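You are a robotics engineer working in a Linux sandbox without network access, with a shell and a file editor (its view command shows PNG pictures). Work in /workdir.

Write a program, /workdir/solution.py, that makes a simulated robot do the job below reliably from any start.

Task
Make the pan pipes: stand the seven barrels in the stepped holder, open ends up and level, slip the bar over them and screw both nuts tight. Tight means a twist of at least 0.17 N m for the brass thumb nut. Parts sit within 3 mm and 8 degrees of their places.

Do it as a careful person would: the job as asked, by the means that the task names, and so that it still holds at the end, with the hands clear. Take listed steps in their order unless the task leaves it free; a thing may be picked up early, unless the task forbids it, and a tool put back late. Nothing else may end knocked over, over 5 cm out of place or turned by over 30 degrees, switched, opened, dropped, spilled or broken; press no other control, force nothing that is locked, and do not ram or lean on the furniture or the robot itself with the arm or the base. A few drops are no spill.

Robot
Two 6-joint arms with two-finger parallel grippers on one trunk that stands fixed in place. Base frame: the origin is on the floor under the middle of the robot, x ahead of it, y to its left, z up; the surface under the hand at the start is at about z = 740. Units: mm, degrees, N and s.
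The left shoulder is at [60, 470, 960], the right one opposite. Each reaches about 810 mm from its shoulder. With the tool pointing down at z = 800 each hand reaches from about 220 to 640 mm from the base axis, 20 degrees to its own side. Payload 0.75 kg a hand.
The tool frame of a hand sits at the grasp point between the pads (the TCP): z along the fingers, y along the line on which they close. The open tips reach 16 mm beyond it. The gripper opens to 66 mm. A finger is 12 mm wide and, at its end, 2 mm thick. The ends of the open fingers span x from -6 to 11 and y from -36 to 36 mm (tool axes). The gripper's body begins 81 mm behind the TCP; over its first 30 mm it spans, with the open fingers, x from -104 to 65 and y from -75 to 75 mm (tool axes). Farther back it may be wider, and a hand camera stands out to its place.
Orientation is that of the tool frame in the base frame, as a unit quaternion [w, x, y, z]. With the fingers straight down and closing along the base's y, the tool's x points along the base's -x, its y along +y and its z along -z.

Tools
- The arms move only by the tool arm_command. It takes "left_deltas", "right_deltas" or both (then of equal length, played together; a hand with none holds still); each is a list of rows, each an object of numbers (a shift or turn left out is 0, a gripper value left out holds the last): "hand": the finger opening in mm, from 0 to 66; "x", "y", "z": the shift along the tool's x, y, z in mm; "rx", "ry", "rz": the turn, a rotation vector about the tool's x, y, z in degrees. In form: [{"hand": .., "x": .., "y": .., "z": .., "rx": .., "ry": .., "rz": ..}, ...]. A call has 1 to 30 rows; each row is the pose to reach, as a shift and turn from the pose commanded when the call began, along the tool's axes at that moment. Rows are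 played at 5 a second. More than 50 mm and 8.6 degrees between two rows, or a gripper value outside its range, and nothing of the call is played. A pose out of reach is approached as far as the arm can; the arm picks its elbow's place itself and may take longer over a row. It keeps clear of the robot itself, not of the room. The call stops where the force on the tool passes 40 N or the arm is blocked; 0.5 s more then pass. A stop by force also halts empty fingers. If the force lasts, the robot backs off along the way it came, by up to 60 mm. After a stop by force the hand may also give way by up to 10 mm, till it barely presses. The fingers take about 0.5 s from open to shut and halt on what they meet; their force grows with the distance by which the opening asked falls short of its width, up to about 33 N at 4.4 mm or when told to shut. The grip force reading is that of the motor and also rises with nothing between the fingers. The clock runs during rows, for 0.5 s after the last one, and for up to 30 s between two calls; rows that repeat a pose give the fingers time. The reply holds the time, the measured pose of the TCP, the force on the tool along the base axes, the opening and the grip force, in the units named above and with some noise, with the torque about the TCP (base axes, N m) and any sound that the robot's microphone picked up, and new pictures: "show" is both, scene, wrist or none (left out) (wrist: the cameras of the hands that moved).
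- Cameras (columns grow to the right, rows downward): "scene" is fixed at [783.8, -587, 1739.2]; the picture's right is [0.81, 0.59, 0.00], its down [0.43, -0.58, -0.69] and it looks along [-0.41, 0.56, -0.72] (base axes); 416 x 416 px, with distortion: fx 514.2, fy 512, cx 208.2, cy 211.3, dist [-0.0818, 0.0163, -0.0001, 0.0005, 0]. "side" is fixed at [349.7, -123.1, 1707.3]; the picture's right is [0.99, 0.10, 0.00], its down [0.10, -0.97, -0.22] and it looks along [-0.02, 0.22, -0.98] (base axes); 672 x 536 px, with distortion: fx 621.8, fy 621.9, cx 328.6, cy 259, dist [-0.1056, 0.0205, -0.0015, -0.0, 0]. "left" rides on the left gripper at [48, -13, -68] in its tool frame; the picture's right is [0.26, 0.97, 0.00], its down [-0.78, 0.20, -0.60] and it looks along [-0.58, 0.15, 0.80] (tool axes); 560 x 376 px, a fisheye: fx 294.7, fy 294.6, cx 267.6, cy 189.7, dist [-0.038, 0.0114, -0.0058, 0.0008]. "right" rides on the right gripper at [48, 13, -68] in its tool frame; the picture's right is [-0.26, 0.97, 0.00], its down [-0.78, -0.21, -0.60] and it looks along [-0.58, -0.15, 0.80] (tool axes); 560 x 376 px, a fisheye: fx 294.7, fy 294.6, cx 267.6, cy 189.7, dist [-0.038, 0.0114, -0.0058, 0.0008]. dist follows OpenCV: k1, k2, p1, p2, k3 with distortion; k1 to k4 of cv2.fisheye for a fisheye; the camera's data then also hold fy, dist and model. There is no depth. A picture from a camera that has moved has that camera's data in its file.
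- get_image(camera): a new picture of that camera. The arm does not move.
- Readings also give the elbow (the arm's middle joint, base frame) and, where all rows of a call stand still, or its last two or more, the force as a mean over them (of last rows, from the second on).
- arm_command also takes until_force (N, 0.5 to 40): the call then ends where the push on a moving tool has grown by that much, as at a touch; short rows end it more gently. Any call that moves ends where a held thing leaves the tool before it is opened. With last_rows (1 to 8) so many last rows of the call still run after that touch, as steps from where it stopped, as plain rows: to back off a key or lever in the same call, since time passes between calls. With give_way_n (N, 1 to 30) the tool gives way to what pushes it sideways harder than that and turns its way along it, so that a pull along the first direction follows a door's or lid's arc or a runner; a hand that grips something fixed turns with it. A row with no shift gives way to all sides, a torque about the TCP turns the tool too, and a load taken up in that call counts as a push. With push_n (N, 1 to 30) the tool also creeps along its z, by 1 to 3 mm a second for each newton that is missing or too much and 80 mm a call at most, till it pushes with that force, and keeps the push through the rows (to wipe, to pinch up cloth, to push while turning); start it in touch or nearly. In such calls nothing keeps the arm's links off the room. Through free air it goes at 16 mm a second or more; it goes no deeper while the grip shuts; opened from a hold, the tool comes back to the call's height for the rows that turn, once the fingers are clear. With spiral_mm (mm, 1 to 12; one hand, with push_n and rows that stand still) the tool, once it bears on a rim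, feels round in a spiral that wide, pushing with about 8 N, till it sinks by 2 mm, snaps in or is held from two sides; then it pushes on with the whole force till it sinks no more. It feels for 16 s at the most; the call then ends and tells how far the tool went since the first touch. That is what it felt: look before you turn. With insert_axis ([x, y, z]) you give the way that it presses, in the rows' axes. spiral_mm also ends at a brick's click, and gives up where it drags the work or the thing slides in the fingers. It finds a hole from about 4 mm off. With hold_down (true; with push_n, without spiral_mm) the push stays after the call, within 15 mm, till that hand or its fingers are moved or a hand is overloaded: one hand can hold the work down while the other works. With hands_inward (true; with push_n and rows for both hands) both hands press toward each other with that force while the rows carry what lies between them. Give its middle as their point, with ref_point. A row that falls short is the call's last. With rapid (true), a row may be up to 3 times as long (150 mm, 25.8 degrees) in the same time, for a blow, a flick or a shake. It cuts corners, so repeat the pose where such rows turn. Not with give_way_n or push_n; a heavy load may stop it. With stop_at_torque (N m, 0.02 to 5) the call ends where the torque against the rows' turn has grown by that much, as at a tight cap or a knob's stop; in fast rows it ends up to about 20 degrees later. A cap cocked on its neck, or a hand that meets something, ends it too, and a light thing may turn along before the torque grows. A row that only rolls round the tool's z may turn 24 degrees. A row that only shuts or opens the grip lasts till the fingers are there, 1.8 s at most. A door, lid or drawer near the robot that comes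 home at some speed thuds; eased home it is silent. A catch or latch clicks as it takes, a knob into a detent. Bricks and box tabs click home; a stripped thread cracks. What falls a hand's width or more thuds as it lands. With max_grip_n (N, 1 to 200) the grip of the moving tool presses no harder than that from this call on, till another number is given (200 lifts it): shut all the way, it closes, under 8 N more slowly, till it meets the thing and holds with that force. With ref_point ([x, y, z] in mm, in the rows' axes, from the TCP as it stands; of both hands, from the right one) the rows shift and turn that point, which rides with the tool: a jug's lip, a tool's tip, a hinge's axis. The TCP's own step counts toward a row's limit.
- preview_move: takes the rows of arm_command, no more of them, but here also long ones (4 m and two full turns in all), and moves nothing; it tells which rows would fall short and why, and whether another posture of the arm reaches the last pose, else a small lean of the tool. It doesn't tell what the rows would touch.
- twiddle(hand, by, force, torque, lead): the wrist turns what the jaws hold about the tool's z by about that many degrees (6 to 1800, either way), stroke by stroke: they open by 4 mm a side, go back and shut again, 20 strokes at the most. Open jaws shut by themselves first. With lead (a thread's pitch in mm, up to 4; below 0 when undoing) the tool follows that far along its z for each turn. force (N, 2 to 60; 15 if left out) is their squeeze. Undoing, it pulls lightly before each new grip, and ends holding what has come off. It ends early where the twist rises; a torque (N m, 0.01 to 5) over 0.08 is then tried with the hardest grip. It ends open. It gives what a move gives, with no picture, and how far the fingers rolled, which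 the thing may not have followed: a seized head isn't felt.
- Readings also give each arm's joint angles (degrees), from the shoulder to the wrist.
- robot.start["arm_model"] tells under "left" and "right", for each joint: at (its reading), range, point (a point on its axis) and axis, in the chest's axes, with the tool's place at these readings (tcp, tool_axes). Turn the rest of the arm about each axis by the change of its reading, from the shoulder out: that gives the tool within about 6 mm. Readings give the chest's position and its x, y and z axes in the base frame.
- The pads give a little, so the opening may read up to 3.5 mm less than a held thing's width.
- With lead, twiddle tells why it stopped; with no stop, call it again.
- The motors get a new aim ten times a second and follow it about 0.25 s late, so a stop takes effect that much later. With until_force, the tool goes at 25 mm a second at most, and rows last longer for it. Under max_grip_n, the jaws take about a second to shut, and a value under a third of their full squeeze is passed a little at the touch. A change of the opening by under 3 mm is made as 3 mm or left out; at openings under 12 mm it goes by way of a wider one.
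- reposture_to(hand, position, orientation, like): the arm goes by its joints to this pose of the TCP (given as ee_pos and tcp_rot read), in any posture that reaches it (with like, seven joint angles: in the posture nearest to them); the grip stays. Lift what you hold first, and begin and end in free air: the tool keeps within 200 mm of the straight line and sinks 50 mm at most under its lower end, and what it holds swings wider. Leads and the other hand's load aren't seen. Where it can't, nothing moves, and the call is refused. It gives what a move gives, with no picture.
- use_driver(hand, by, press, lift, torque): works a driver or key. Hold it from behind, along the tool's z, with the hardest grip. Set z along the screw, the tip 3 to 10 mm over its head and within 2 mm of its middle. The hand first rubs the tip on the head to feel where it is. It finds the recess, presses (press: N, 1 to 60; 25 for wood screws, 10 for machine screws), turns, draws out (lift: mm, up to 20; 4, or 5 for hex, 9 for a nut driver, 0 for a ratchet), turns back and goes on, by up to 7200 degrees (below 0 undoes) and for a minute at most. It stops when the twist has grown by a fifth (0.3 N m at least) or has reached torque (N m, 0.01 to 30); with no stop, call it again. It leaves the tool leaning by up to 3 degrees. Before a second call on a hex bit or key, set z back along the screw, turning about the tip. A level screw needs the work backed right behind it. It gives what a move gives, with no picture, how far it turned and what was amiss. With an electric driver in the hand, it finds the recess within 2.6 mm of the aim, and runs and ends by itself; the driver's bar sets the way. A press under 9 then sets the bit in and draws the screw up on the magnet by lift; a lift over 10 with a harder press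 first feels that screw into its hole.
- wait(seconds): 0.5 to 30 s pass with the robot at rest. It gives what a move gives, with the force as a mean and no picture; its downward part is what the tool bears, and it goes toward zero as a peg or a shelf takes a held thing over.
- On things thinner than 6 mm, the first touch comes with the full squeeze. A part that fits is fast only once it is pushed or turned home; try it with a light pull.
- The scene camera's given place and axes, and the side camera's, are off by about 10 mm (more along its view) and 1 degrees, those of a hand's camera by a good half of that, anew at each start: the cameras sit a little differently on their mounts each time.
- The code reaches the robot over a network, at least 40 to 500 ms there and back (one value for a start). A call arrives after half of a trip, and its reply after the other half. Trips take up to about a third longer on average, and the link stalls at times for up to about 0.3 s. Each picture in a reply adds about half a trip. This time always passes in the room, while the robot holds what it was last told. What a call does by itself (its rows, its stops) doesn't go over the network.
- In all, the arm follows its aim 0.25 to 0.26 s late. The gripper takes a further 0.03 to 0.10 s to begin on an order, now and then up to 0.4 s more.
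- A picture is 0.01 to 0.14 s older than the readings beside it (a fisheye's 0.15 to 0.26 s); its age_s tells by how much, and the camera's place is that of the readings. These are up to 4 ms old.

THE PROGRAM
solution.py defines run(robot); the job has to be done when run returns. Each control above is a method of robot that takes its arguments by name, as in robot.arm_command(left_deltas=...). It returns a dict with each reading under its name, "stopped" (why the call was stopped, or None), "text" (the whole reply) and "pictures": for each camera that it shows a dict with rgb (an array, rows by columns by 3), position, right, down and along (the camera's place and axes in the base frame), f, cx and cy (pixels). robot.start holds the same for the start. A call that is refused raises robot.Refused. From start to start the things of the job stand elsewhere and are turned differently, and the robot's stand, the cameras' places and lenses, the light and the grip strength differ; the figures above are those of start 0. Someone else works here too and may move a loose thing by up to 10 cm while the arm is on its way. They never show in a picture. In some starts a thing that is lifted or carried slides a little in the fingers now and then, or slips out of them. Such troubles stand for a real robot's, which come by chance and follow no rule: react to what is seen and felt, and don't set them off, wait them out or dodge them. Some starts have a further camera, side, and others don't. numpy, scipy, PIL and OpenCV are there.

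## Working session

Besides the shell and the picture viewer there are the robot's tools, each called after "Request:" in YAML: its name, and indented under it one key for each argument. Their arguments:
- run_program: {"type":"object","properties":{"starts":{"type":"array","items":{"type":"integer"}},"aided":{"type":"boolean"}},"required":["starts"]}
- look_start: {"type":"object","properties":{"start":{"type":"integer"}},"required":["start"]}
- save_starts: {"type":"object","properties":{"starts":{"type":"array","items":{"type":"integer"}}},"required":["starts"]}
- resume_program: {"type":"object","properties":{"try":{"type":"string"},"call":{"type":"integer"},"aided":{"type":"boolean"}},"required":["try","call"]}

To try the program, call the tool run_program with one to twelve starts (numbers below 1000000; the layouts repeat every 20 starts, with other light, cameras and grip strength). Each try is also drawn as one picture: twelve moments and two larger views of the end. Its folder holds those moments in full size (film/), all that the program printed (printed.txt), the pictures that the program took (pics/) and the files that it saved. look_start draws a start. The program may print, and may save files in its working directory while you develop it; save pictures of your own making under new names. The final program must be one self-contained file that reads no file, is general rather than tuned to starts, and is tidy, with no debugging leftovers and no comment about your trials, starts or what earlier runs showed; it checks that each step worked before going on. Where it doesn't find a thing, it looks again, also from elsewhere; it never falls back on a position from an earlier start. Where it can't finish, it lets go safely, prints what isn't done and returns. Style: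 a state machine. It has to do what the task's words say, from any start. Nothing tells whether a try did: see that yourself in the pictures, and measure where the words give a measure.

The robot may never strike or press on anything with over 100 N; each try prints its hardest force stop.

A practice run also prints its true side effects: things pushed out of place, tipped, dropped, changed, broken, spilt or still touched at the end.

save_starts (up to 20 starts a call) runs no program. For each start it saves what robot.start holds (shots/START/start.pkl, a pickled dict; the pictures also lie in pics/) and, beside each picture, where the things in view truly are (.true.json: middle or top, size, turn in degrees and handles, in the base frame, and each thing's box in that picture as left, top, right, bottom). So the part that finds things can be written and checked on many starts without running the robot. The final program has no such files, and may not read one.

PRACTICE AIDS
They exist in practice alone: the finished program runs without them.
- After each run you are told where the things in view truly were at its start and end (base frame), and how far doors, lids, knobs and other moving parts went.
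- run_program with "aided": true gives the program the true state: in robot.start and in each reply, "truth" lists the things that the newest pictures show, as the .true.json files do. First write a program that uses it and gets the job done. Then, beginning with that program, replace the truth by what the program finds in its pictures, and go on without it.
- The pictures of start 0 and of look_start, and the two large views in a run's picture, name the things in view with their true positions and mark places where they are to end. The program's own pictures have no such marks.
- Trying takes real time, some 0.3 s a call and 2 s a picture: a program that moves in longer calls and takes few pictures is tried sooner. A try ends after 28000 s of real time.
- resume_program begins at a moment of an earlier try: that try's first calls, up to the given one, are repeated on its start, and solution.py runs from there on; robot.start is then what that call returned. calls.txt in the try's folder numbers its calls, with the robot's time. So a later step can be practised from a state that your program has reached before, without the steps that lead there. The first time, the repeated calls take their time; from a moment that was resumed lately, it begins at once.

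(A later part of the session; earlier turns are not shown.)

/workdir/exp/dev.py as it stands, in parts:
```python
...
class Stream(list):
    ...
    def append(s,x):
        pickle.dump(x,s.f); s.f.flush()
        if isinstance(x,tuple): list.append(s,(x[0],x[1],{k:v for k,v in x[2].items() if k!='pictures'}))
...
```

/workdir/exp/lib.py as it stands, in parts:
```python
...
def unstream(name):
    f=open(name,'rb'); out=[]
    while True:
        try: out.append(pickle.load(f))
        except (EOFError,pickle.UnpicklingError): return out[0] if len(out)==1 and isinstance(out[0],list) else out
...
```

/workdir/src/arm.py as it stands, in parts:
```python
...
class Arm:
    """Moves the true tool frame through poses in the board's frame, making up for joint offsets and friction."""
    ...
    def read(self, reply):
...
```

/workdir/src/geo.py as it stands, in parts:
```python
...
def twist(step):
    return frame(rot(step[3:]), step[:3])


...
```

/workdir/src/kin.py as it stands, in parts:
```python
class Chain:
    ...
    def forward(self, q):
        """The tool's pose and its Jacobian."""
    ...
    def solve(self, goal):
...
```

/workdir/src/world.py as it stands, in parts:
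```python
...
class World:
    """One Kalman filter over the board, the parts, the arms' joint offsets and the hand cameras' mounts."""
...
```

```bash
cd /workdir; cat > tmp/cum.py <<'E'
exec(open('/workdir/exp/lib.py').read())
for r in sys.argv[1:]:
    try: L=unstream(f'/workdir/runs/{r}/log.pkl')
    except Exception as e: print(r,e); continue
    tr=L[0][2].get('truth')
    if not tr: print(r,'unaided'); continue
    h=np.array([t for t in tr if 'holder' in t['name']][0]['centre'],float)
    for sgn in (1,-1):
        seq=[]
        for i,(n,k,o) in enumerate(L):
            for t in o.get('truth') or []:
                c=np.array(t['centre'])
                if 'nut' in t['name'] and np.hypot(*(c-h-(0,88*sgn,0))[:2])<9 and 855<c[2]<864.5:
                    side='left' if 'left_deltas' in k else 'right'
                    tq=None
                    if side+'_moment' in o:
                        w,x,y,z=o[side+'_tcp_rot']; R=Rotation.from_quat([x,y,z,w]).as_matrix(); tq=-R[:,2]@o[side+'_moment']
                    seq.append((i,t['yaw'],c[2],tq,o.get(side+'_grip_width'),o.get(side+'_grip_force'),o.get('stopped')))
        if not seq: continue
        cum=0; out=[]; 
        for a,b in zip(seq,seq[1:]):
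            d=(a[1]-b[1]+90)%360-90; cum+=d
            if b[4] and b[4]<26 and cum>1850: out.append(f"{cum:.0f}[{b[1]:.0f}]:{b[3]:.2f}{'S' if b[6] else ''}")
        print(r,sgn,'yaw0',seq[0][1],'z0',seq[0][2],'grip',max(s[5] or 0 for s in seq),'total',cum,' '.join(out))
E
python3 tmp/cum.py 027_start1 027_start2 027_start12 027_start13 027_start16 027_start19 026_start9 026_start10 026_start11 026_start17 025_start0 025_start2 025_start3 025_start4 015_start5 014_start5 2>&1 | cut -c1-700
```

```text
027_start1 1 yaw0 18.0 z0 863.0 grip 33.8 total 2185.0 1868[-50]:0.15 1869[-51]:-0.02 1990[-172]:0.09 2112[66]:0.05 2180[-2]:-0.19S 2180[-2]:-0.11 2180[-2]:-0.20S 2185[-7]:0.11 2185[-7]:0.06 2185[-7]:0.00 2185[-7]:-0.01 2185[-7]:-0.02 2185[-7]:-0.06 2185[-7]:-0.07 2185[-7]:-0.02 2185[-7]:-0.06 2185[-7]:-0.03 2185[-7]:0.02 2185[-7]:-0.02 2185[-7]:0.01 2185[-7]:0.05 2185[-7]:0.11 2185[-7]:0.12 2185[-7]:-0.03 2185[-7]:0.08 2185[-7]:0.10 2185[-7]:0.07 2185[-7]:-0.01 2185[-7]:0.11 2185[-7]:0.14 2185[-7]:0.05 2185[-7]:-0.05 2185[-7]:0.10 2185[-7]:0.07 2185[-7]:0.07 2185[-7]:0.03 2185[-7]:0.09 2185[-7]:0.09 2185[-7]:0.07 2185[-7]:0.02 2185[-7]:0.08 2185[-7]:0.08 2185[-7]:0.10 2185[-7]:0.02 2185[-7]
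027_start1 -1 yaw0 51.0 z0 863.0 grip 33.6 total 2185.0 1873[-22]:0.08 1962[-111]:0.10 1962[-111]:0.02 2083[128]:0.06 2176[35]:-0.20S 2176[35]:0.06 2180[31]:-0.12S 2185[26]:0.21
027_start2 1 yaw0 94.0 z0 863.0 grip 21.9 total 2271.0 1890[4]:0.08 1890[4]:-0.01 2007[-113]:0.07 2127[127]:0.09 2199[55]:0.19 2200[54]:0.08 2199[55]:-0.06 2200[54]:-0.17S 2200[54]:0.09 2200[54]:0.03 2211[43]:0.08 2210[44]:-0.06 2211[43]:0.09 2243[11]:0.07 2243[11]:0.03 2247[7]:-0.29S 2272[-18]:0.31 2272[-18]:-0.02 2272[-18]:0.05 2272[-18]:0.02 2272[-18]:-0.10 2272[-18]:-0.06 2272[-18]:-0.03 2272[-18]:-0.06 2272[-18]:-0.04 2272[-18]:-0.02 2272[-18]:0.06 2272[-18]:0.03 2272[-18]:0.03 2272[-18]:-0.04 2272[-18]:0.16 2272[-18]:-0.05 2272[-18]:0.08 2272[-18]:-0.07 2272[-18]:0.06 2272[-18]:-0.03 2272[-18]:0.03 2272[-18]:-0.07 2272[-18]:0.08 2272[-18]:-0.00 2272[-18]:0.11 2272[-18]:-0.11 2272[-18]:
027_start2 -1 yaw0 34.0 z0 863.0 grip 21.9 total 2317.0 1909[-75]:0.07 1909[-75]:-0.12 2006[-172]:0.06 2006[-172]:-0.05 2103[91]:0.09 2103[91]:0.03 2176[18]:-0.13S 2175[19]:0.03 2234[-40]:0.10 2234[-40]:-0.03 2266[-72]:0.14 2266[-72]:-0.00 2270[-76]:-0.24S 2270[-76]:0.06 2294[-100]:-0.21S 2293[-99]:-0.12 2304[-110]:-0.12S 2304[-110]:0.01 2305[-111]:-0.23S 2317[-123]:0.21
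027_start12 1 yaw0 -76.0 z0 863.0 grip 24.9 total 2210.0 1913[171]:0.07 1913[171]:0.04 2033[51]:0.08 2154[-70]:0.13 2211[-127]:0.26 2211[-127]:-0.07 2211[-127]:-0.24S 2211[-127]:-0.02 2211[-127]:-0.24S 2212[-128]:0.24 2212[-128]:-0.02 2212[-128]:0.06 2212[-128]:0.05 2212[-128]:0.07 2212[-128]:-0.07 2212[-128]:-0.09 2212[-128]:-0.06 2212[-128]:0.04 2212[-128]:0.03 2212[-128]:0.02 2211[-127]:0.00 2211[-127]:0.06 2211[-127]:0.02 2211[-127]:-0.07 2212[-128]:0.10 2212[-128]:-0.08 2212[-128]:0.08 2211[-127]:-0.03 2212[-128]:0.08 2212[-128]:-0.06 2211[-127]:0.12 2211[-127]:-0.04 2212[-128]:0.15 2212[-128]:-0.03 2211[-127]:0.09 2211[-127]:-0.02 2211[-127]:0.02 2212[-128]:-0.03 2212[-128]:0.04 2211[-
027_start12 -1 yaw0 -119.0 z0 863.0 grip 24.7 total 1473.0 
027_start13 1 yaw0 -133.0 z0 863.0 grip 30.7 total 2182.0 1868[159]:0.07 1870[157]:-0.01 1991[36]:0.08 2112[-85]:0.06 2177[-150]:-0.09S 2176[-149]:-0.04 2177[-150]:-0.19S 2183[-156]:0.15 2183[-156]:-0.05 2183[-156]:-0.08 2183[-156]:-0.07 2183[-156]:0.07 2183[-156]:0.05 2183[-156]:-0.01 2183[-156]:-0.01 2183[-156]:-0.07 2183[-156]:-0.05 2183[-156]:-0.02 2183[-156]:-0.01 2183[-156]:-0.05 2182[-155]:-0.07 2182[-155]:-0.08 2182[-155]:-0.03 2182[-155]:-0.03 2182[-155]:0.12 2182[-155]:0.07 2182[-155]:0.11 2182[-155]:0.02 2183[-156]:0.07 2182[-155]:0.06 2183[-156]:0.06 2183[-156]:0.01 2182[-155]:0.12 2182[-155]:0.12 2182[-155]:0.07 2183[-156]:0.03 2183[-156]:0.12 2182[-155]:0.08 2182[-155]:0.10 218
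027_start13 -1 yaw0 32.0 z0 864.0 grip 30.6 total 2345.0 1890[-58]:0.06 1982[-150]:0.09 1982[-150]:0.08 2100[92]:0.09 2219[-27]:0.19 2309[-117]:0.29 2309[-117]:0.16 2309[-117]:-0.13S 2309[-117]:0.11 2309[-117]:-0.14S 2309[-117]:-0.10 2309[-117]:-0.12S 2309[-117]:0.08 2335[-143]:-0.21S 2345[-153]:0.04
027_start16 1 yaw0 -179.0 z0 864.0 grip 33.9 total 2187.0 1917[64]:0.08 2037[-56]:0.11 2097[-116]:0.09 2097[-116]:-0.01 2175[166]:-0.16S 2175[166]:0.04 2177[164]:-0.28S 2187[154]:0.25 2188[153]:0.02 2188[153]:0.05 2188[153]:-0.06 2188[153]:0.07 2188[153]:0.09 2188[153]:-0.08 2188[153]:-0.01 2188[153]:-0.06 2188[153]:-0.02 2188[153]:-0.02 2188[153]:-0.07 2187[154]:-0.07 2187[154]:0.01 2187[154]:0.07 2187[154]:0.03 2187[154]:0.08 2187[154]:0.03 2187[154]:0.06 2187[154]:0.08 2187[154]:0.09 2187[154]:0.03 2187[154]:0.07 2187[154]:0.07 2187[154]:0.10 2187[154]:0.09 2187[154]:0.11 2187[154]:0.05 2187[154]:0.08 2187[154]:-0.10 2187[154]:0.11 2187[154]:0.08 2187[154]:0.07 2187[154]:0.10 2187[154]:0.
027_start16 -1 yaw0 -88.0 z0 863.0 grip 33.9 total 2187.0 1873[-161]:0.08 1961[111]:0.06 1961[111]:0.08 2081[-9]:0.12 2180[-108]:-0.16S 2180[-108]:-0.12 2180[-108]:-0.22S 2187[-115]:0.15
027_start19 1 yaw0 173.0 z0 863.0 grip 22.5 total 2214.0 1919[54]:0.10 1919[54]:0.00 2039[-66]:0.12 2160[173]:0.19 2214[119]:0.21 2213[120]:0.03 2214[119]:-0.14S 2213[120]:-0.07 2213[120]:-0.12S 2214[119]:0.31 2214[119]:-0.01 2214[119]:0.01 2214[119]:0.04 2214[119]:-0.08 2214[119]:-0.06 2214[119]:-0.10 2214[119]:-0.02 2214[119]:-0.01 2214[119]:0.03 2214[119]:-0.01 2214[119]:-0.04 2214[119]:-0.06 2214[119]:0.00 2214[119]:-0.02 2214[119]:0.01 2214[119]:-0.04 2214[119]:0.01 2213[120]:-0.01 2213[120]:-0.00 2213[120]:-0.01 2213[120]:0.12 2213[120]:0.07 2213[120]:0.11 2213[120]:-0.03 2213[120]:0.10 2213[120]:0.11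 2213[120]:0.13 2213[120]:-0.07 2213[120]:0.11 2213[120]:0.09 2214[119]:0.08 2213[120]
027_start19 -1 yaw0 121.0 z0 863.0 grip 22.5 total 2275.0 1924[-3]:0.07 2044[-123]:0.09 2104[177]:0.07 2105[176]:0.05 2211[70]:0.25 2251[30]:0.28 2275[6]:0.43 2275[6]:-0.04 2275[6]:-0.20S 2275[6]:0.01 2275[6]:0.32 2275[6]:0.14 2275[6]:-0.19S 2275[6]:0.02 2275[6]:-0.14S 2275[6]:0.31
026_start9 1 yaw0 97.0 z0 863.0 grip 33.9 total 2183.0 1857[40]:0.09 1885[12]:0.13 1886[11]:0.06 2006[-109]:0.14 2127[130]:0.11 2155[102]:0.17 2155[102]:0.04 2179[78]:-0.15S 2184[73]:0.31 2184[73]:-0.04 2184[73]:0.01 2184[73]:0.05 2184[73]:-0.07 2184[73]:-0.10 2184[73]:0.02 2184[73]:-0.07 2184[73]:-0.05 2184[73]:0.02 2184[73]:0.03 2184[73]:-0.04 2184[73]:-0.05 2184[73]:-0.08 2184[73]:0.05 2184[73]:0.04 2184[73]:-0.02 2184[73]:-0.05 2184[73]:0.04 2184[73]:-0.07 2184[73]:-0.00 2184[73]:0.06 2184[73]:0.04 2184[73]:0.01 2184[73]:0.07 2183[74]:0.11 2183[74]:0.04 2183[74]:0.10 2184[73]:-0.05 2184[73]:-0.02 2184[73]:0.10 2184[73]:-0.02 2184[73]:0.02 2184[73]:0.10 2184[73]:0.05 2184[73]:0.06 2184[73
026_start9 -1 yaw0 76.0 z0 863.0 grip 33.8 total 2179.0 1870[6]:0.05 1882[-6]:0.03 1882[-6]:-0.02 2004[-128]:0.09 2016[-140]:0.13 2016[-140]:-0.02 2132[104]:0.08 2144[92]:0.02 2143[93]:-0.03 2174[62]:-0.11S 2179[57]:0.17
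026_start10 1 yaw0 -180.0 z0 863.0 grip 33.5 total 2183.0 1886[94]:0.11 1978[2]:0.10 1978[2]:-0.09 2096[-116]:0.08 2178[162]:-0.19S 2184[156]:0.11 2184[156]:-0.04 2184[156]:0.03 2184[156]:0.03 2184[156]:-0.13 2184[156]:-0.10 2184[156]:-0.08 2184[156]:0.08 2184[156]:-0.04 2184[156]:-0.07 2184[156]:0.01 2184[156]:0.06 2184[156]:0.09 2184[156]:0.04 2184[156]:0.14 2184[156]:0.04 2184[156]:0.12 2184[156]:0.12 2184[156]:0.10 2184[156]:0.06 2184[156]:0.08 2184[156]:0.13 2184[156]:0.10 2184[156]:0.01 2184[156]:0.09 2184[156]:0.12 2184[156]:0.08 2184[156]:0.01 2184[156]:0.07 2184[156]:0.11 2184[156]:0.03 2184[156]:-0.07 2184[156]:0.11 2184[156]:0.08 2184[156]:0.10 2184[156]:-0.09 2184[156]:0.08 2184[
026_start10 -1 yaw0 -109.0 z0 863.0 grip 33.5 total 2184.0 1880[171]:0.08 1969[82]:0.09 1969[82]:-0.01 2090[-39]:0.06 2180[-129]:-0.14S 2184[-133]:0.38
026_start11 1 yaw0 38.0 z0 864.0 grip 25.8 total 2184.0 1927[-89]:0.09 2047[151]:0.08 2110[88]:0.15 2111[87]:-0.00 2177[21]:-0.26S 2184[14]:0.19 2184[14]:0.01 2184[14]:0.01 2184[14]:0.06 2184[14]:0.09 2184[14]:0.05 2184[14]:-0.05 2184[14]:-0.04 2184[14]:0.02 2184[14]:0.05 2184[14]:-0.01 2184[14]:0.03 2184[14]:-0.03 2184[14]:0.05 2184[14]:0.02 2184[14]:-0.02 2184[14]:0.02 2184[14]:-0.06 2184[14]:-0.01 2184[14]:-0.04 2184[14]:-0.01 2184[14]:0.02 2184[14]:0.04 2184[14]:0.05 2184[14]:0.07 2184[14]:-0.03 2184[14]:0.07 2184[14]:0.21 2184[14]:0.05 2184[14]:-0.05 2184[14]:0.11 2184[14]:0.08 2183[15]:-0.09 2183[15]:-0.01S 2183[15]:0.02 2184[14]:0.10 2184[14]:0.14 2184[14]:-0.05 2184[14]:0.09 2184[14]
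026_start11 -1 yaw0 -142.0 z0 863.0 grip 25.7 total 2197.0 1856[162]:0.00 1860[158]:0.11 1860[158]:0.05 1979[39]:0.05 1983[35]:0.04 1983[35]:-0.07 2098[-80]:0.09 2102[-84]:0.12 2102[-84]:-0.09 2188[-170]:-0.30S 2197[-179]:0.18
026_start17 1 yaw0 53.0 z0 863.0 grip 33.7 total 2185.0 1884[-31]:0.15 1975[-122]:0.09 1976[-123]:0.04 2095[118]:0.08 2178[35]:-0.28S 2185[28]:0.23 2185[28]:0.05 2185[28]:0.04 2185[28]:0.02 2185[28]:0.07 2185[28]:0.01 2185[28]:-0.07 2185[28]:-0.00 2184[29]:0.06 2184[29]:0.10 2184[29]:0.09 2184[29]:0.09 2184[29]:-0.02 2184[29]:0.10 2184[29]:0.07 2184[29]:0.10 2185[28]:0.05 2185[28]:0.07 2185[28]:0.12 2184[29]:0.06 2185[28]:-0.10 2184[29]:0.09 2184[29]:0.09 2184[29]:0.09 2185[28]:0.05 2184[29]:0.12 2185[28]:0.08 2185[28]:0.06 2184[29]:0.03 2184[29]:0.09 2184[29]:0.04 2185[28]:0.07 2185[28]:-0.04 2185[28]:0.09 2185[28]:0.13 2184[29]:0.06 2184[29]:0.01 2184[29]:0.09 2184[29]:-0.19S 2185[28]:0.32
026_start17 -1 yaw0 -160.0 z0 863.0 grip 33.7 total 2185.0 1900[100]:0.13 1993[7]:0.06 1992[8]:0.01 2111[-111]:0.09 2179[-179]:-0.19S 2185[175]:0.32
025_start0 1 yaw0 -42.0 z0 863.0 grip 33.6 total 1870.0 1871[-113]:0.14 1871[-113]:0.02 1871[-113]:0.00 1871[-113]:0.03 1871[-113]:0.03 1871[-113]:0.02 1871[-113]:-0.03 1871[-113]:0.03 1871[-113]:0.02 1871[-113]:0.01 1871[-113]:-0.01 1871[-113]:-0.01 1871[-113]:-0.05 1871[-113]:0.02 1871[-113]:0.03 1871[-113]:-0.03 1871[-113]:-0.06 1871[-113]:-0.03 1871[-113]:-0.01 1871[-113]:-0.07 1871[-113]:0.04 1871[-113]:-0.01 1871[-113]:0.01 1871[-113]:0.01 1871[-113]:0.03 1871[-113]:-0.04 1871[-113]:-0.01 1870[-112]:0.02 1871[-113]:-0.04 1871[-113]:-0.01 1871[-113]:-0.04 1871[-113]:0.01 1871[-113]:-0.08 1871[-113]:0.04 1871[-113]:-0.06 1871[-113]:0.10 1871[-113]:0.09 1871[-113]:0.07 1871[-113]:-0.06 18
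025_start0 -1 yaw0 -90.0 z0 863.0 grip 33.5 total 2186.0 1915[155]:0.06 1914[156]:-0.09 2035[35]:0.10 2034[36]:-0.05 2154[-84]:0.17 2154[-84]:-0.03 2181[-111]:-0.32S 2181[-111]:-0.15 2186[-116]:0.23
025_start2 1 yaw0 -99.0 z0 864.0 grip 21.6 total 2208.0 1889[172]:0.05 1889[172]:0.06 2061[0]:0.08 2178[-117]:0.24 2178[-117]:0.04 2184[-123]:0.00 2184[-123]:-0.08 2184[-123]:-0.17S 2184[-123]:0.07 2188[-127]:0.07 2188[-127]:-0.14S 2188[-127]:0.07 2188[-127]:-0.04 2188[-127]:-0.11S 2188[-127]:-0.05 2195[-134]:0.09 2207[-146]:-0.02 2207[-146]:-0.02 2208[-147]:-0.19S 2208[-147]:0.04 2208[-147]:0.24 2208[-147]:0.02 2208[-147]:-0.09 2208[-147]:-0.04 2208[-147]:-0.07 2208[-147]:0.06 2208[-147]:0.05 2208[-147]:0.10 2208[-147]:0.07 2208[-147]:0.02 2208[-147]:0.06 2208[-147]:0.04 2208[-147]:-0.03 2208[-147]:0.07 2208[-147]:0.06 2208[-147]:-0.06 2208[-147]:0.08 2208[-147]:-0.03 2208[-147]:0.07 2208[-
025_start2 -1 yaw0 -147.0 z0 863.0 grip 21.6 total 2180.0 1895[118]:0.06 1895[118]:-0.11 1984[29]:0.13 1985[28]:-0.07 2078[-65]:0.13 2078[-65]:-0.07 2168[-155]:0.18 2168[-155]:-0.08 2174[-161]:-0.26S 2174[-161]:-0.05 2180[-167]:0.21
025_start3 1 yaw0 -159.0 z0 863.0 grip 25.7 total 2189.0 1979[22]:0.12 1980[21]:-0.01 2151[-150]:0.12 2179[-178]:0.00 2181[-180]:-0.11S 2181[180]:0.06 2182[179]:-0.09S 2182[179]:-0.03 2183[178]:-0.04S 2183[178]:-0.01 2184[177]:-0.09S 2184[177]:0.01 2184[177]:-0.13S 2184[177]:-0.07 2184[177]:-0.08S 2184[177]:-0.00 2189[172]:0.32 2189[172]:-0.04 2189[172]:-0.02 2189[172]:-0.05 2189[172]:-0.02 2189[172]:-0.05 2189[172]:-0.04 2189[172]:-0.02 2189[172]:-0.02 2189[172]:-0.03 2189[172]:-0.05 2189[172]:-0.03 2189[172]:-0.06 2189[172]:0.01
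025_start3 -1 yaw0 67.0 z0 863.0 grip 25.5 total 298.0 
025_start4 1 yaw0 0.0 z0 863.0 grip 26.7 total 2238.0 1957[-157]:0.12 1957[-157]:-0.04 2133[27]:0.09 2177[-17]:-0.14 2180[-20]:0.04 2204[-44]:-0.02 2230[-70]:-0.02 2238[-78]:-0.06S 2238[-78]:0.05 2238[-78]:0.28 2238[-78]:0.01 2238[-78]:0.04 2238[-78]:0.02 2238[-78]:0.04 2238[-78]:-0.05 2238[-78]:-0.06 2238[-78]:0.03 2238[-78]:-0.00 2238[-78]:0.03 2238[-78]:0.07 2238[-78]:0.01 2238[-78]:0.06 2238[-78]:-0.04 2238[-78]:0.06 2238[-78]:0.01 2238[-78]:0.06 2238[-78]:0.01 2238[-78]:0.05 2238[-78]:0.01 2238[-78]:0.03 2238[-78]:0.02 2238[-78]:0.03 2238[-78]:0.03 2238[-78]:0.08 2238[-78]:-0.01 2238[-78]:-0.05 2238[-78]:-0.05 2238[-78]:-0.07 2238[-78]:0.05 2238[-78]:-0.01 2238[-78]:0.07 2238[-78]:-0.09
025_start4 -1 yaw0 -146.0 z0 863.0 grip 26.7 total 2196.0 1972[42]:0.12 2107[-93]:0.05 2107[-93]:0.04 2180[-166]:-0.14S 2179[-165]:0.10 2195[179]:0.00 2195[179]:0.06 2195[179]:-0.17S 2195[179]:0.01 2196[178]:0.20
015_start5 1 yaw0 -13.0 z0 863.0 grip 31.7 total 23.0 
014_start5 1 yaw0 -13.0 z0 863.0 grip 31.7 total 224.0 
```

```bash
cd /workdir; cat > tmp/lagd.py <<'E'
exec(open('/workdir/exp/lib.py').read())
r,side,a,b=sys.argv[1],sys.argv[2],int(sys.argv[3]),int(sys.argv[4])
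L=unstream(f'/workdir/runs/{r}/log.pkl')
class R: start=L[0][2]
w=World(); arm=Arm(R,w,side); aim=arm.aim
for i,(n,k,o) in enumerate(L[1:b+1],1):
    if side+'_deltas' not in k: continue
    row=k[side+'_deltas'][-1]; old=aim; q0=arm.q
    aim=aim@twist(np.r_[[row[c] for c in 'xyz'],np.radians([row[c] for c in ('rx','ry','rz')])])
    arm.read(o)
    if o['stopped']: aim=arm.chain.forward(arm.q)[0]
    if i>=a: print(i,len(k[side+'_deltas']),'t %.1f'%o['time_s'],'daim',aim[:3,3]-old[:3,3],'moved',arm.chain.forward(arm.q)[0][:3,3]-arm.chain.forward(q0)[0][:3,3],'dq',np.degrees(arm.q-q0),'lag',np.degrees(arm.chain.solve(aim)-arm.q),'F',o[side+'_force'],'w',arm.width)
print(np.degrees(arm.q))
E
grep -n "descend\|^==\|nut:" runs/027_start12/printed.txt | sed -n '/stroke right/,$p' | cut -c1-170 | head -70; python3 tmp/lagd.py 027_start2 left 338 364
```

```text
337:== stroke right nut call 517 t 1454 real 1297
338:  look 517 r th14 az99 d [-0.8 -0.4  0.3] [ 0.  -0.2 -0. ] board:319/0.90 fingers:135/1.00 holder:47/0.51 right nut:60/0.83  | est-true [ 0.1  0.  -0.2] tilt 0/0
340:      descend 520 0.6 (0.6 -0.3 15) (-0.6 -1.0 4|-0) (0.3 -0.5 -1|-1)
342:== stroke right nut call 525 t 1478 real 1317
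343:  look 525 r th15 az100 d [ 0.1 -0.2  0.1] [0.  0.2 0.1] board:314/0.94 fingers:135/1.00 holder:44/0.52 right nut:59/0.88  | est-true [ 0.1 -0.2  0.1] tilt 0/0
345:      descend 529 0.7 (0.3 1.1 22) (-1.0 -0.1 11|0) (-0.7 -0.0 7|0) (-0.7 -0.2 -2|-1)
347:== stroke right nut call 534 t 1504 real 1339
348:  look 534 r th15 az100 d [-0.3  0.5  3.4] [ 0.1 -0.3 -0.2] board:314/0.94 fingers:134/1.00 holder:45/0.53 right nut:65/0.88  | est-true [ 0.2 -0.3  0.8] tilt 0/0
350:      descend 538 0.4 (0.3 1.1 20) (-0.6 0.3 13|-0) (-0.5 -0.1 4|-1) (0.2 0.3 1|0)
352:== stroke right nut call 543 t 1529 real 1361
353:  look 543 r th14 az100 d [ 0.5 -0.7 -3.9] [-0.2  0.   0. ] board:322/0.93 fingers:132/0.99 holder:47/0.45 right nut:69/0.87 REFUTED {'holder'} | est-true [-0.1 -0.2 
355:      descend 545 2.0 (-2.8 0.4 4) (-0.3 -2.0 -3|0)
357:== stroke right nut call 550 t 1553 real 1385
358:  look 550 r th14 az100 d [-0.4  0.5  0.3] [0.1 0.1 0.1] board:322/0.92 fingers:134/0.97 holder:45/0.47 right nut:70/0.93 REFUTED {'holder'} | est-true [-0.  -0.2  0.
360:      descend 552 0.9 (0.3 -1.7 10) (-0.8 -0.2 1|-0)
362:== stroke right nut call 557 t 1576 real 1404
363:  look 557 r th14 az100 d [ 0.1 -0.6 -0.3] [-0.1 -0.1 -0. ] board:318/0.93 fingers:135/1.00 holder:45/0.44 right nut:69/0.90 REFUTED {'holder'} | est-true [-0.1 -0.2 
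365:      descend 559 0.8 (-0.9 0.7 9) (-0.6 -0.4 -2|1)
367:== stroke right nut call 564 t 1599 real 1425
368:  look 564 r th14 az100 d [-0.3  0.4  0.1] [0. 0. 0.] board:321/0.93 fingers:131/0.99 holder:46/0.46 right nut:70/0.97 REFUTED {'holder'} | est-true [-0.1 -0.2  1. ] 
370:      descend 568 0.1 (1.9 -1.0 12) (0.3 0.6 6|-1) (0.4 0.6 3|-0) (-0.1 0.0 1|-0)
372:== stroke right nut call 573 t 1624 real 1447
373:  look 573 r th15 az100 d [0.2 0.2 0.2] [-0.  -0.1  0.1] board:319/0.92 fingers:134/0.99 holder:46/0.43 right nut:70/0.89 REFUTED {'holder'} | est-true [-0.1 -0.2  0.
375:      descend 575 0.9 (-1.7 -0.7 4) (-0.8 0.3 -1|1)
377:== stroke right nut call 580 t 1648 real 1466
378:  look 580 r th14 az100 d [ 0.2 -0.  -0. ] [-0.   0.1 -0. ] board:321/0.91 fingers:133/0.98 holder:46/0.48 right nut:71/0.90 REFUTED {'holder'} | est-true [-0.3 -0.3 
380:      descend 583 0.7 (0.9 -1.2 13) (-0.1 0.3 10|-0) (0.3 0.6 1|-1)
382:== stroke right nut call 588 t 1671 real 1485
383:  look 588 r th14 az100 d [-0.3 -0.2 -0. ] [ 0.  -0.1 -0.1] board:319/0.91 fingers:131/0.99 holder:48/0.54 right nut:71/0.90  | est-true [-0.1 -0.2  0.9] tilt 0/0
385:      descend 591 1.1 (0.2 0.4 12) (-0.2 0.3 6|-2) (-1.0 -0.4 -2|0)
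387:== stroke right nut call 596 t 1694 real 1503
388:  look 596 r th14 az100 d [0.3 0.2 0.2] [0.  0.  0.1] board:317/0.93 fingers:131/0.99 holder:45/0.44 right nut:69/0.99 REFUTED {'holder'} | est-true [-0.3 -0.3  0.8] 
390:      descend 600 0.3 (-1.0 1.3 14) (-2.0 0.1 7|-1) (-0.2 0.2 2|1) (-0.2 -0.2 -1|0)
392:== stroke right nut call 605 t 1721 real 1527
393:  look 605 r th14 az100 d [-0.4 -0.2 -0. ] [-0.  -0.1 -0.1] board:323/0.93 fingers:133/1.00 holder:47/0.53 right nut:69/0.94  | est-true [-0.  -0.3  0.5] tilt 0/0
395:      descend 608 1.4 (-1.0 0.1 9) (0.5 1.6 3|2) (-1.4 0.3 -3|1)
397:== stroke right nut call 613 t 1745 real 1547
398:  look 613 r th14 az100 d [-0.   0.1  0.2] [ 0.  0. -0.] board:317/0.92 fingers:132/0.98 holder:46/0.54 right nut:71/0.96  | est-true [ 0.  -0.4  1.5] tilt 0/0
400:      descend 616 1.9 (-0.9 -0.4 8) (-2.0 0.4 -3|-0) (-0.3 1.8 1|0)
402:== stroke right nut call 621 t 1768 real 1565
403:  look 621 r th15 az100 d [ 0.   0.  -0.2] [-0. -0. -0.] board:318/0.93 fingers:132/0.99 holder:46/0.52 right nut:65/1.00  | est-true [ 0.1 -0.4  1.1] tilt 0/0
405:      descend 623 1.7 (-1.6 0.3 8) (0.2 1.7 0|2)
407:== stroke right nut call 628 t 1790 real 1583
408:  look 628 r th14 az100 d [ 0.  -0.   0.2] [0. 0. 0.] board:316/0.92 fingers:133/0.98 holder:48/0.48 right nut:71/0.96 REFUTED {'holder'} | est-true [ 0.  -0.4  0.9] 
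410:      descend 631 0.7 (-2.1 0.8 9) (-1.6 -1.8 -7|-0) (-0.7 0.0 -9|1)
411:right nut: the fingers missed it
412:== recover right nut call 632 t 1798 real 1589
413:== search right nut call 633 t 1799 real 1590
418:== pick right nut call 637 t 1815 real 1603
419:  look 640 r th17 az95 d [0.  0.1 0.1] [-0.   0.1 -0. ] board:315/0.97 fingers:136/1.00 holder:61/0.93 right nut:79/0.66  | est-true [ 0.8 -0.2  0.1] tilt 8/0
421:      descend 643 1.3 (0.3 -2.2 15) (1.0 0.2 7|1) (1.1 0.6 -1|1)
422:== carry right nut call 645 t 1837 real 1620
423:  look 647 r th20 az60 d [ 0.   0.  -0.1] [-0.1 -0.   0. ] bar:68/0.03 board:164/0.88 fingers:108/0.87 holder:71/0.14 right nut:97/0.81 REFUTED {'bar', 'holder'} | es
425:== insert right nut call 648 t 1844 real 1631
426:      descend 657 inf (3.3 -4.3 23) (0.6 -1.3 16|-2) (0.9 -0.2 11|4) (1.0 -0.2 11|5) (-0.9 -0.7 11|-1) (2.0 -0.1 11|8) (0.7 -0.1 11|3) (0.4 -0.1 11|4) (0.6 0.0 11|7) 
427:  look 658 r th27 az59 d [0.2 0.1 0.3] [ 0. -0. -0.] bar:93/0.08 board:130/0.92 fingers:107/0.81 holder:59/0.31 right nut:98/0.85 REFUTED {'bar', 'holder'} | est-true
429:      descend 667 inf (0.8 0.2 12) (2.5 0.2 11|7) (1.5 0.2 11|1) (2.9 0.3 11|10) (-1.7 -0.1 11|-1) (2.2 0.3 10|9) (-3.2 -0.0 10|-2) (3.6 0.8 10|12) (2.9 0.9 10|7) (0.
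430:      descend 695 3.7 (0.2 0.8 21) (1.6 0.6 20|5) (-0.0 -0.2 20|1) (2.0 0.5 20|7) (0.5 0.4 20|-0) (1.3 1.0 20|8) (0.4 0.5 20|3) (0.5 0.6 20|6) (0.6 0.7 20|7) (-0.8 0.
431:  look 696 r th27 az60 d [-0.1 -0.2  0. ] [-0.  0. -0.] bar:66/0.39 board:142/0.92 fingers:105/0.83 holder:61/0.64 right nut:96/0.76 REFUTED {'bar'} | est-true [ 0.4 
433:  look 698 r th27 az59 d [ 0.2  0.3 -0. ] [-0.   0.1 -0. ] board:143/0.92 fingers:130/0.95 holder:58/0.98 right nut:74/0.96  | est-true [-0.2 -0.5  0.3] tilt 0/0
435:== reach_nut right nut call 698 t 1950 real 1796
436:== stroke right nut call 700 t 1956 real 1800
437:  look 700 r th14 az100 d [-0.1 -0.3 -0.2] [0.1 0.  0.1] board:300/0.94 fingers:134/0.96 holder:57/0.56 right nut:72/0.78  | est-true [ 0.1  0.  -0.4] tilt 0/0
439:      descend 709 4.9 (2.1 -1.6 16) (-4.1 3.7 10|-2) (3.8 -4.0 -0|0) (-2.4 2.5 -0|-2) (3.6 -3.1 1|-1) (-2.7 4.2 3|-1) (3.7 -3.8 1|-2) (-2.5 3.1 2|-1) (3.8 -3.2 2|-0)
440:right nut: the fingers did not get round it
441:== recover right nut call 709 t 1981 real 1814
442:== reach_nut right nut call 710 t 1982 real 1815
443:== stroke right nut call 713 t 1986 real 1818
444:  look 713 r th14 az100 d [-0.1  0.2 -0. ] [ 0. -0. -0.] board:310/0.94 fingers:132/0.99 holder:57/0.54 right nut:75/0.75  | est-true [-0.   0.1 -0.6] tilt 0/0
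446:      descend 719 1.7 (-2.7 2.8 8) (0.2 -2.1 -3|2) (-2.1 -0.3 -6|2) (-1.4 2.3 -6|4) (-0.1 -3.5 -8|1) (-1.2 1.3 -11|4)
338 30 t 906.4 daim [ 0.23  8.54 15.66] moved [1.12 6.98 4.62] dq [ -0.76  -1.99   2.78   0.39  -1.73 119.48] lag [-0.32 -1.25  0.11 -0.12  0.11  0.33] F [8.7, -8.0, 0.7] w 31.5
339 22 t 911.5 daim [-8.82 -4.91 -0.16] moved [-6.06 -1.44  1.14] dq [ 0.51 -1.07  1.73 -0.03 -0.7  80.28] lag [ 0.17 -1.35  0.54 -0.18 -0.37  0.32] F [6.8, -3.8, -0.7] w 31.5
340 7 t 914.1 daim [  2.58   8.43 -38.25] moved [  0.91   4.16 -23.75] dq [-0.41  1.15  2.5   0.01 -2.97  0.07] lag [-0.12  0.64 -0.32 -0.66  0.47  0.08] F [0.1, -0.7, 1.2] w 31.5
341 7 t 916.2 daim [-0.78 -1.47 -9.85] moved [ 1.09 -0.59 -9.79] dq [-0.01  0.92  0.21 -0.04 -1.    0.01] lag [ 0.06  0.33  0.28 -0.62  0.07  0.29] F [2.5, -1.0, 2.2] w 31.5
342 3 t 917.7 daim [0. 0. 0.] moved [-0.72  0.23 -0.55] dq [0.02 0.05 0.   0.03 0.17 0.01] lag [ 0.04  0.27  0.27 -0.65 -0.1   0.28] F [-5.1, 3.0, 1.6] w 24.0
343 30 t 929.3 daim [ 8.86 -5.46  2.59] moved [ 8.8  -3.97 -0.69] dq [  -0.06    2.29   -4.12   -0.51    1.74 -120.33] lag [ 0.08  0.05  0.04 -0.43  0.03 -0.22] F [2.9, -2.8, 2.3] w 24.0
344 30 t 936.0 daim [-11.47  -3.16  -8.97] moved [-7.48 -5.81 -0.69] dq [   1.01   -0.69    1.42   -0.23   -0.89 -119.29] lag [ 0.09  0.29  1.21 -0.32 -0.26 -0.25] F [3.2, -2.1, 9.0] w 24.0
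345 19 t 940.5 daim [0.86 7.93 0.02] moved [-3.16  6.11 -0.74] dq [ -0.39  -1.16   2.3    0.32  -0.74 -75.95] lag [-0.32  0.38  0.91 -0.34 -0.51 -0.5 ] F [-5.3, 3.6, 5.2] w 24.0
346 3 t 942.4 daim [0. 0. 0.] moved [-0.04  0.09  0.07] dq [ 0.02 -0.01  0.   -0.06  0.03 -0.26] lag [-0.34  0.39  0.91 -0.27 -0.53 -0.24] F [-0.7, 0.9, -0.2] w 31.9
347 7 t 944.5 daim [ 4.69 -4.44 60.12] moved [ 1.21 -0.41 36.49] dq [-0.08 -1.87 -3.63  0.11  4.89 -0.2 ] lag [-0.2  -1.56 -0.08 -0.36 -0.18 -0.1 ] F [-1.0, 0.4, -3.2] w 31.9
348 30 t 951.3 daim [  5.13  -3.79 -24.01] moved [ 6.68 -5.43 -9.88] dq [ -0.01   2.81  -3.26   0.03   0.62 116.24] lag [-0.28 -0.13  0.   -0.23  0.04  0.52] F [-1.3, 0.2, 1.0] w 31.9
349 30 t 958.0 daim [-0.19  7.88 16.27] moved [0.51 8.29 6.52] dq [ -0.84  -2.15   2.71   0.44  -1.22 119.32] lag [-0.17 -1.37  0.41 -0.33 -0.04  0.56] F [8.1, -6.9, 0.1] w 31.9
350 22 t 963.1 daim [-8.79 -5.12 -0.15] moved [-5.83 -1.93 -0.23] dq [ 0.49 -1.1   2.05  0.09 -1.21 80.27] lag [ 0.35 -1.34  0.32 -0.5   0.16  0.58] F [8.9, -6.4, 0.0] w 31.9
351 7 t 965.5 daim [ -1.43   3.96 -37.78] moved [ -0.63   1.87 -22.15] dq [ 0.06  1.46  1.6  -0.49 -2.03  0.19] lag [ 0.25  0.33  0.28 -0.56  0.25  0.61] F [1.8, -0.3, 2.8] w 31.9
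352 8 t 967.8 daim [  2.51  -0.9  -11.04] moved [  0.66  -0.49 -12.45] dq [ 0.    1.19  0.22 -0.02 -1.03 -0.04] lag [ 0.16  0.37 -0.07 -0.55  0.18  0.59] F [-2.1, 1.7, 0.9] w 31.9
353 3 t 969.3 daim [0. 0. 0.] moved [-0.16  0.45 -0.79] dq [-0.02  0.29 -0.39 -0.02  0.49 -0.01] lag [ 0.17  0.08  0.32 -0.52 -0.32  0.6 ] F [-6.3, 6.0, 1.1] w 23.5
354 30 t 978.1 daim [ 7.01 -3.58  4.18] moved [ 5.03 -2.84 -0.26] dq [  -0.23    1.2    -2.2     0.4     0.76 -119.89] lag [ 0.13  0.1  -0.58 -0.6   0.27 -0.36] F [-8.8, 7.1, -1.1] w 23.5
355 30 t 984.8 daim [-10.66  -2.07  -8.94] moved [-3.93 -4.05 -0.53] dq [   0.88   -0.43    0.93   -0.89   -0.86 -119.37] lag [ 0.3   0.07  1.11 -0.27 -0.08 -0.28] F [7.9, -4.8, 7.7] w 23.5
356 19 t 990.1 daim [0.87 8.   0.01] moved [-2.66  4.05 -0.67] dq [ -0.3   -1.26   2.48   0.42  -1.43 -76.  ] lag [-0.26  0.22  0.7  -0.29  0.28 -0.49] F [3.7, -4.3, 7.3] w 23.5
357 3 t 991.8 daim [0. 0. 0.] moved [0.61 1.19 0.29] dq [-0.1  -0.02 -0.01 -0.1   0.1  -0.2 ] lag [-0.15  0.24  0.71 -0.19  0.18 -0.29] F [1.3, -0.1, 0.7] w 31.5
358 7 t 993.9 daim [ 5.72 -4.73 58.  ] moved [-0.71  0.38 35.78] dq [-0.02 -2.33 -2.67  0.11  4.53 -0.12] lag [-0.11 -1.24 -0.83 -0.32  0.2   0.12] F [-0.4, -0.4, -3.7] w 31.5
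359 30 t 1000.6 daim [  4.23  -4.56 -20.04] moved [ 5.78 -6.45 -4.57] dq [  0.13   3.03  -4.69   0.03   2.29 115.79] lag [-0.18  0.04 -0.22 -0.26 -0.17  0.84] F [-9.4, 7.7, -1.4] w 31.5
360 30 t 1007.3 daim [ 0.15  8.54 16.59] moved [-0.11  8.04  6.65] dq [ -0.79  -2.25   2.87   0.47  -1.29 119.53] lag [-0.24 -1.17  0.1  -0.27 -0.21  0.65] F [2.4, -1.6, -1.3] w 31.5
361 22 t 1012.4 daim [-8.76 -5.13 -0.14] moved [-5.84 -1.37 -0.11] dq [ 0.5  -1.01  1.87 -0.04 -0.92 80.5 ] lag [ 0.31 -1.27  0.26 -0.39 -0.38  0.44] F [0.6, 0.7, -2.4] w 31.5
362 7 t 1014.9 daim [ -0.02   3.88 -38.2 ] moved [  1.6    0.73 -24.79] dq [ 0.02  1.91  1.3  -0.53 -2.51 -0.09] lag [ 0.17  0.04  0.46 -0.45 -0.08 -0.25] F [-1.2, 1.0, 2.0] w 31.5
363 8 t 1017.2 daim [  1.31  -2.88 -10.03] moved [  0.91  -0.99 -10.  ] dq [ 0.01  1.03  0.03  0.03 -0.87  0.01] lag [ 0.31  0.25  0.07 -0.48 -0.09 -0.08] F [-1.0, 0.4, 1.7] w 31.5
364 3 t 1018.7 daim [0. 0. 0.] moved [-0.09 -0.09 -0.18] dq [ 0.01  0.02  0.01  0.   -0.01  0.01] lag [ 0.3   0.24  0.06 -0.49 -0.08 -0.08] F [-2.1, 2.0, 3.7] w 24.0
[ 38.43  44.43  57.89  -1.28  77.19 166.43]
```

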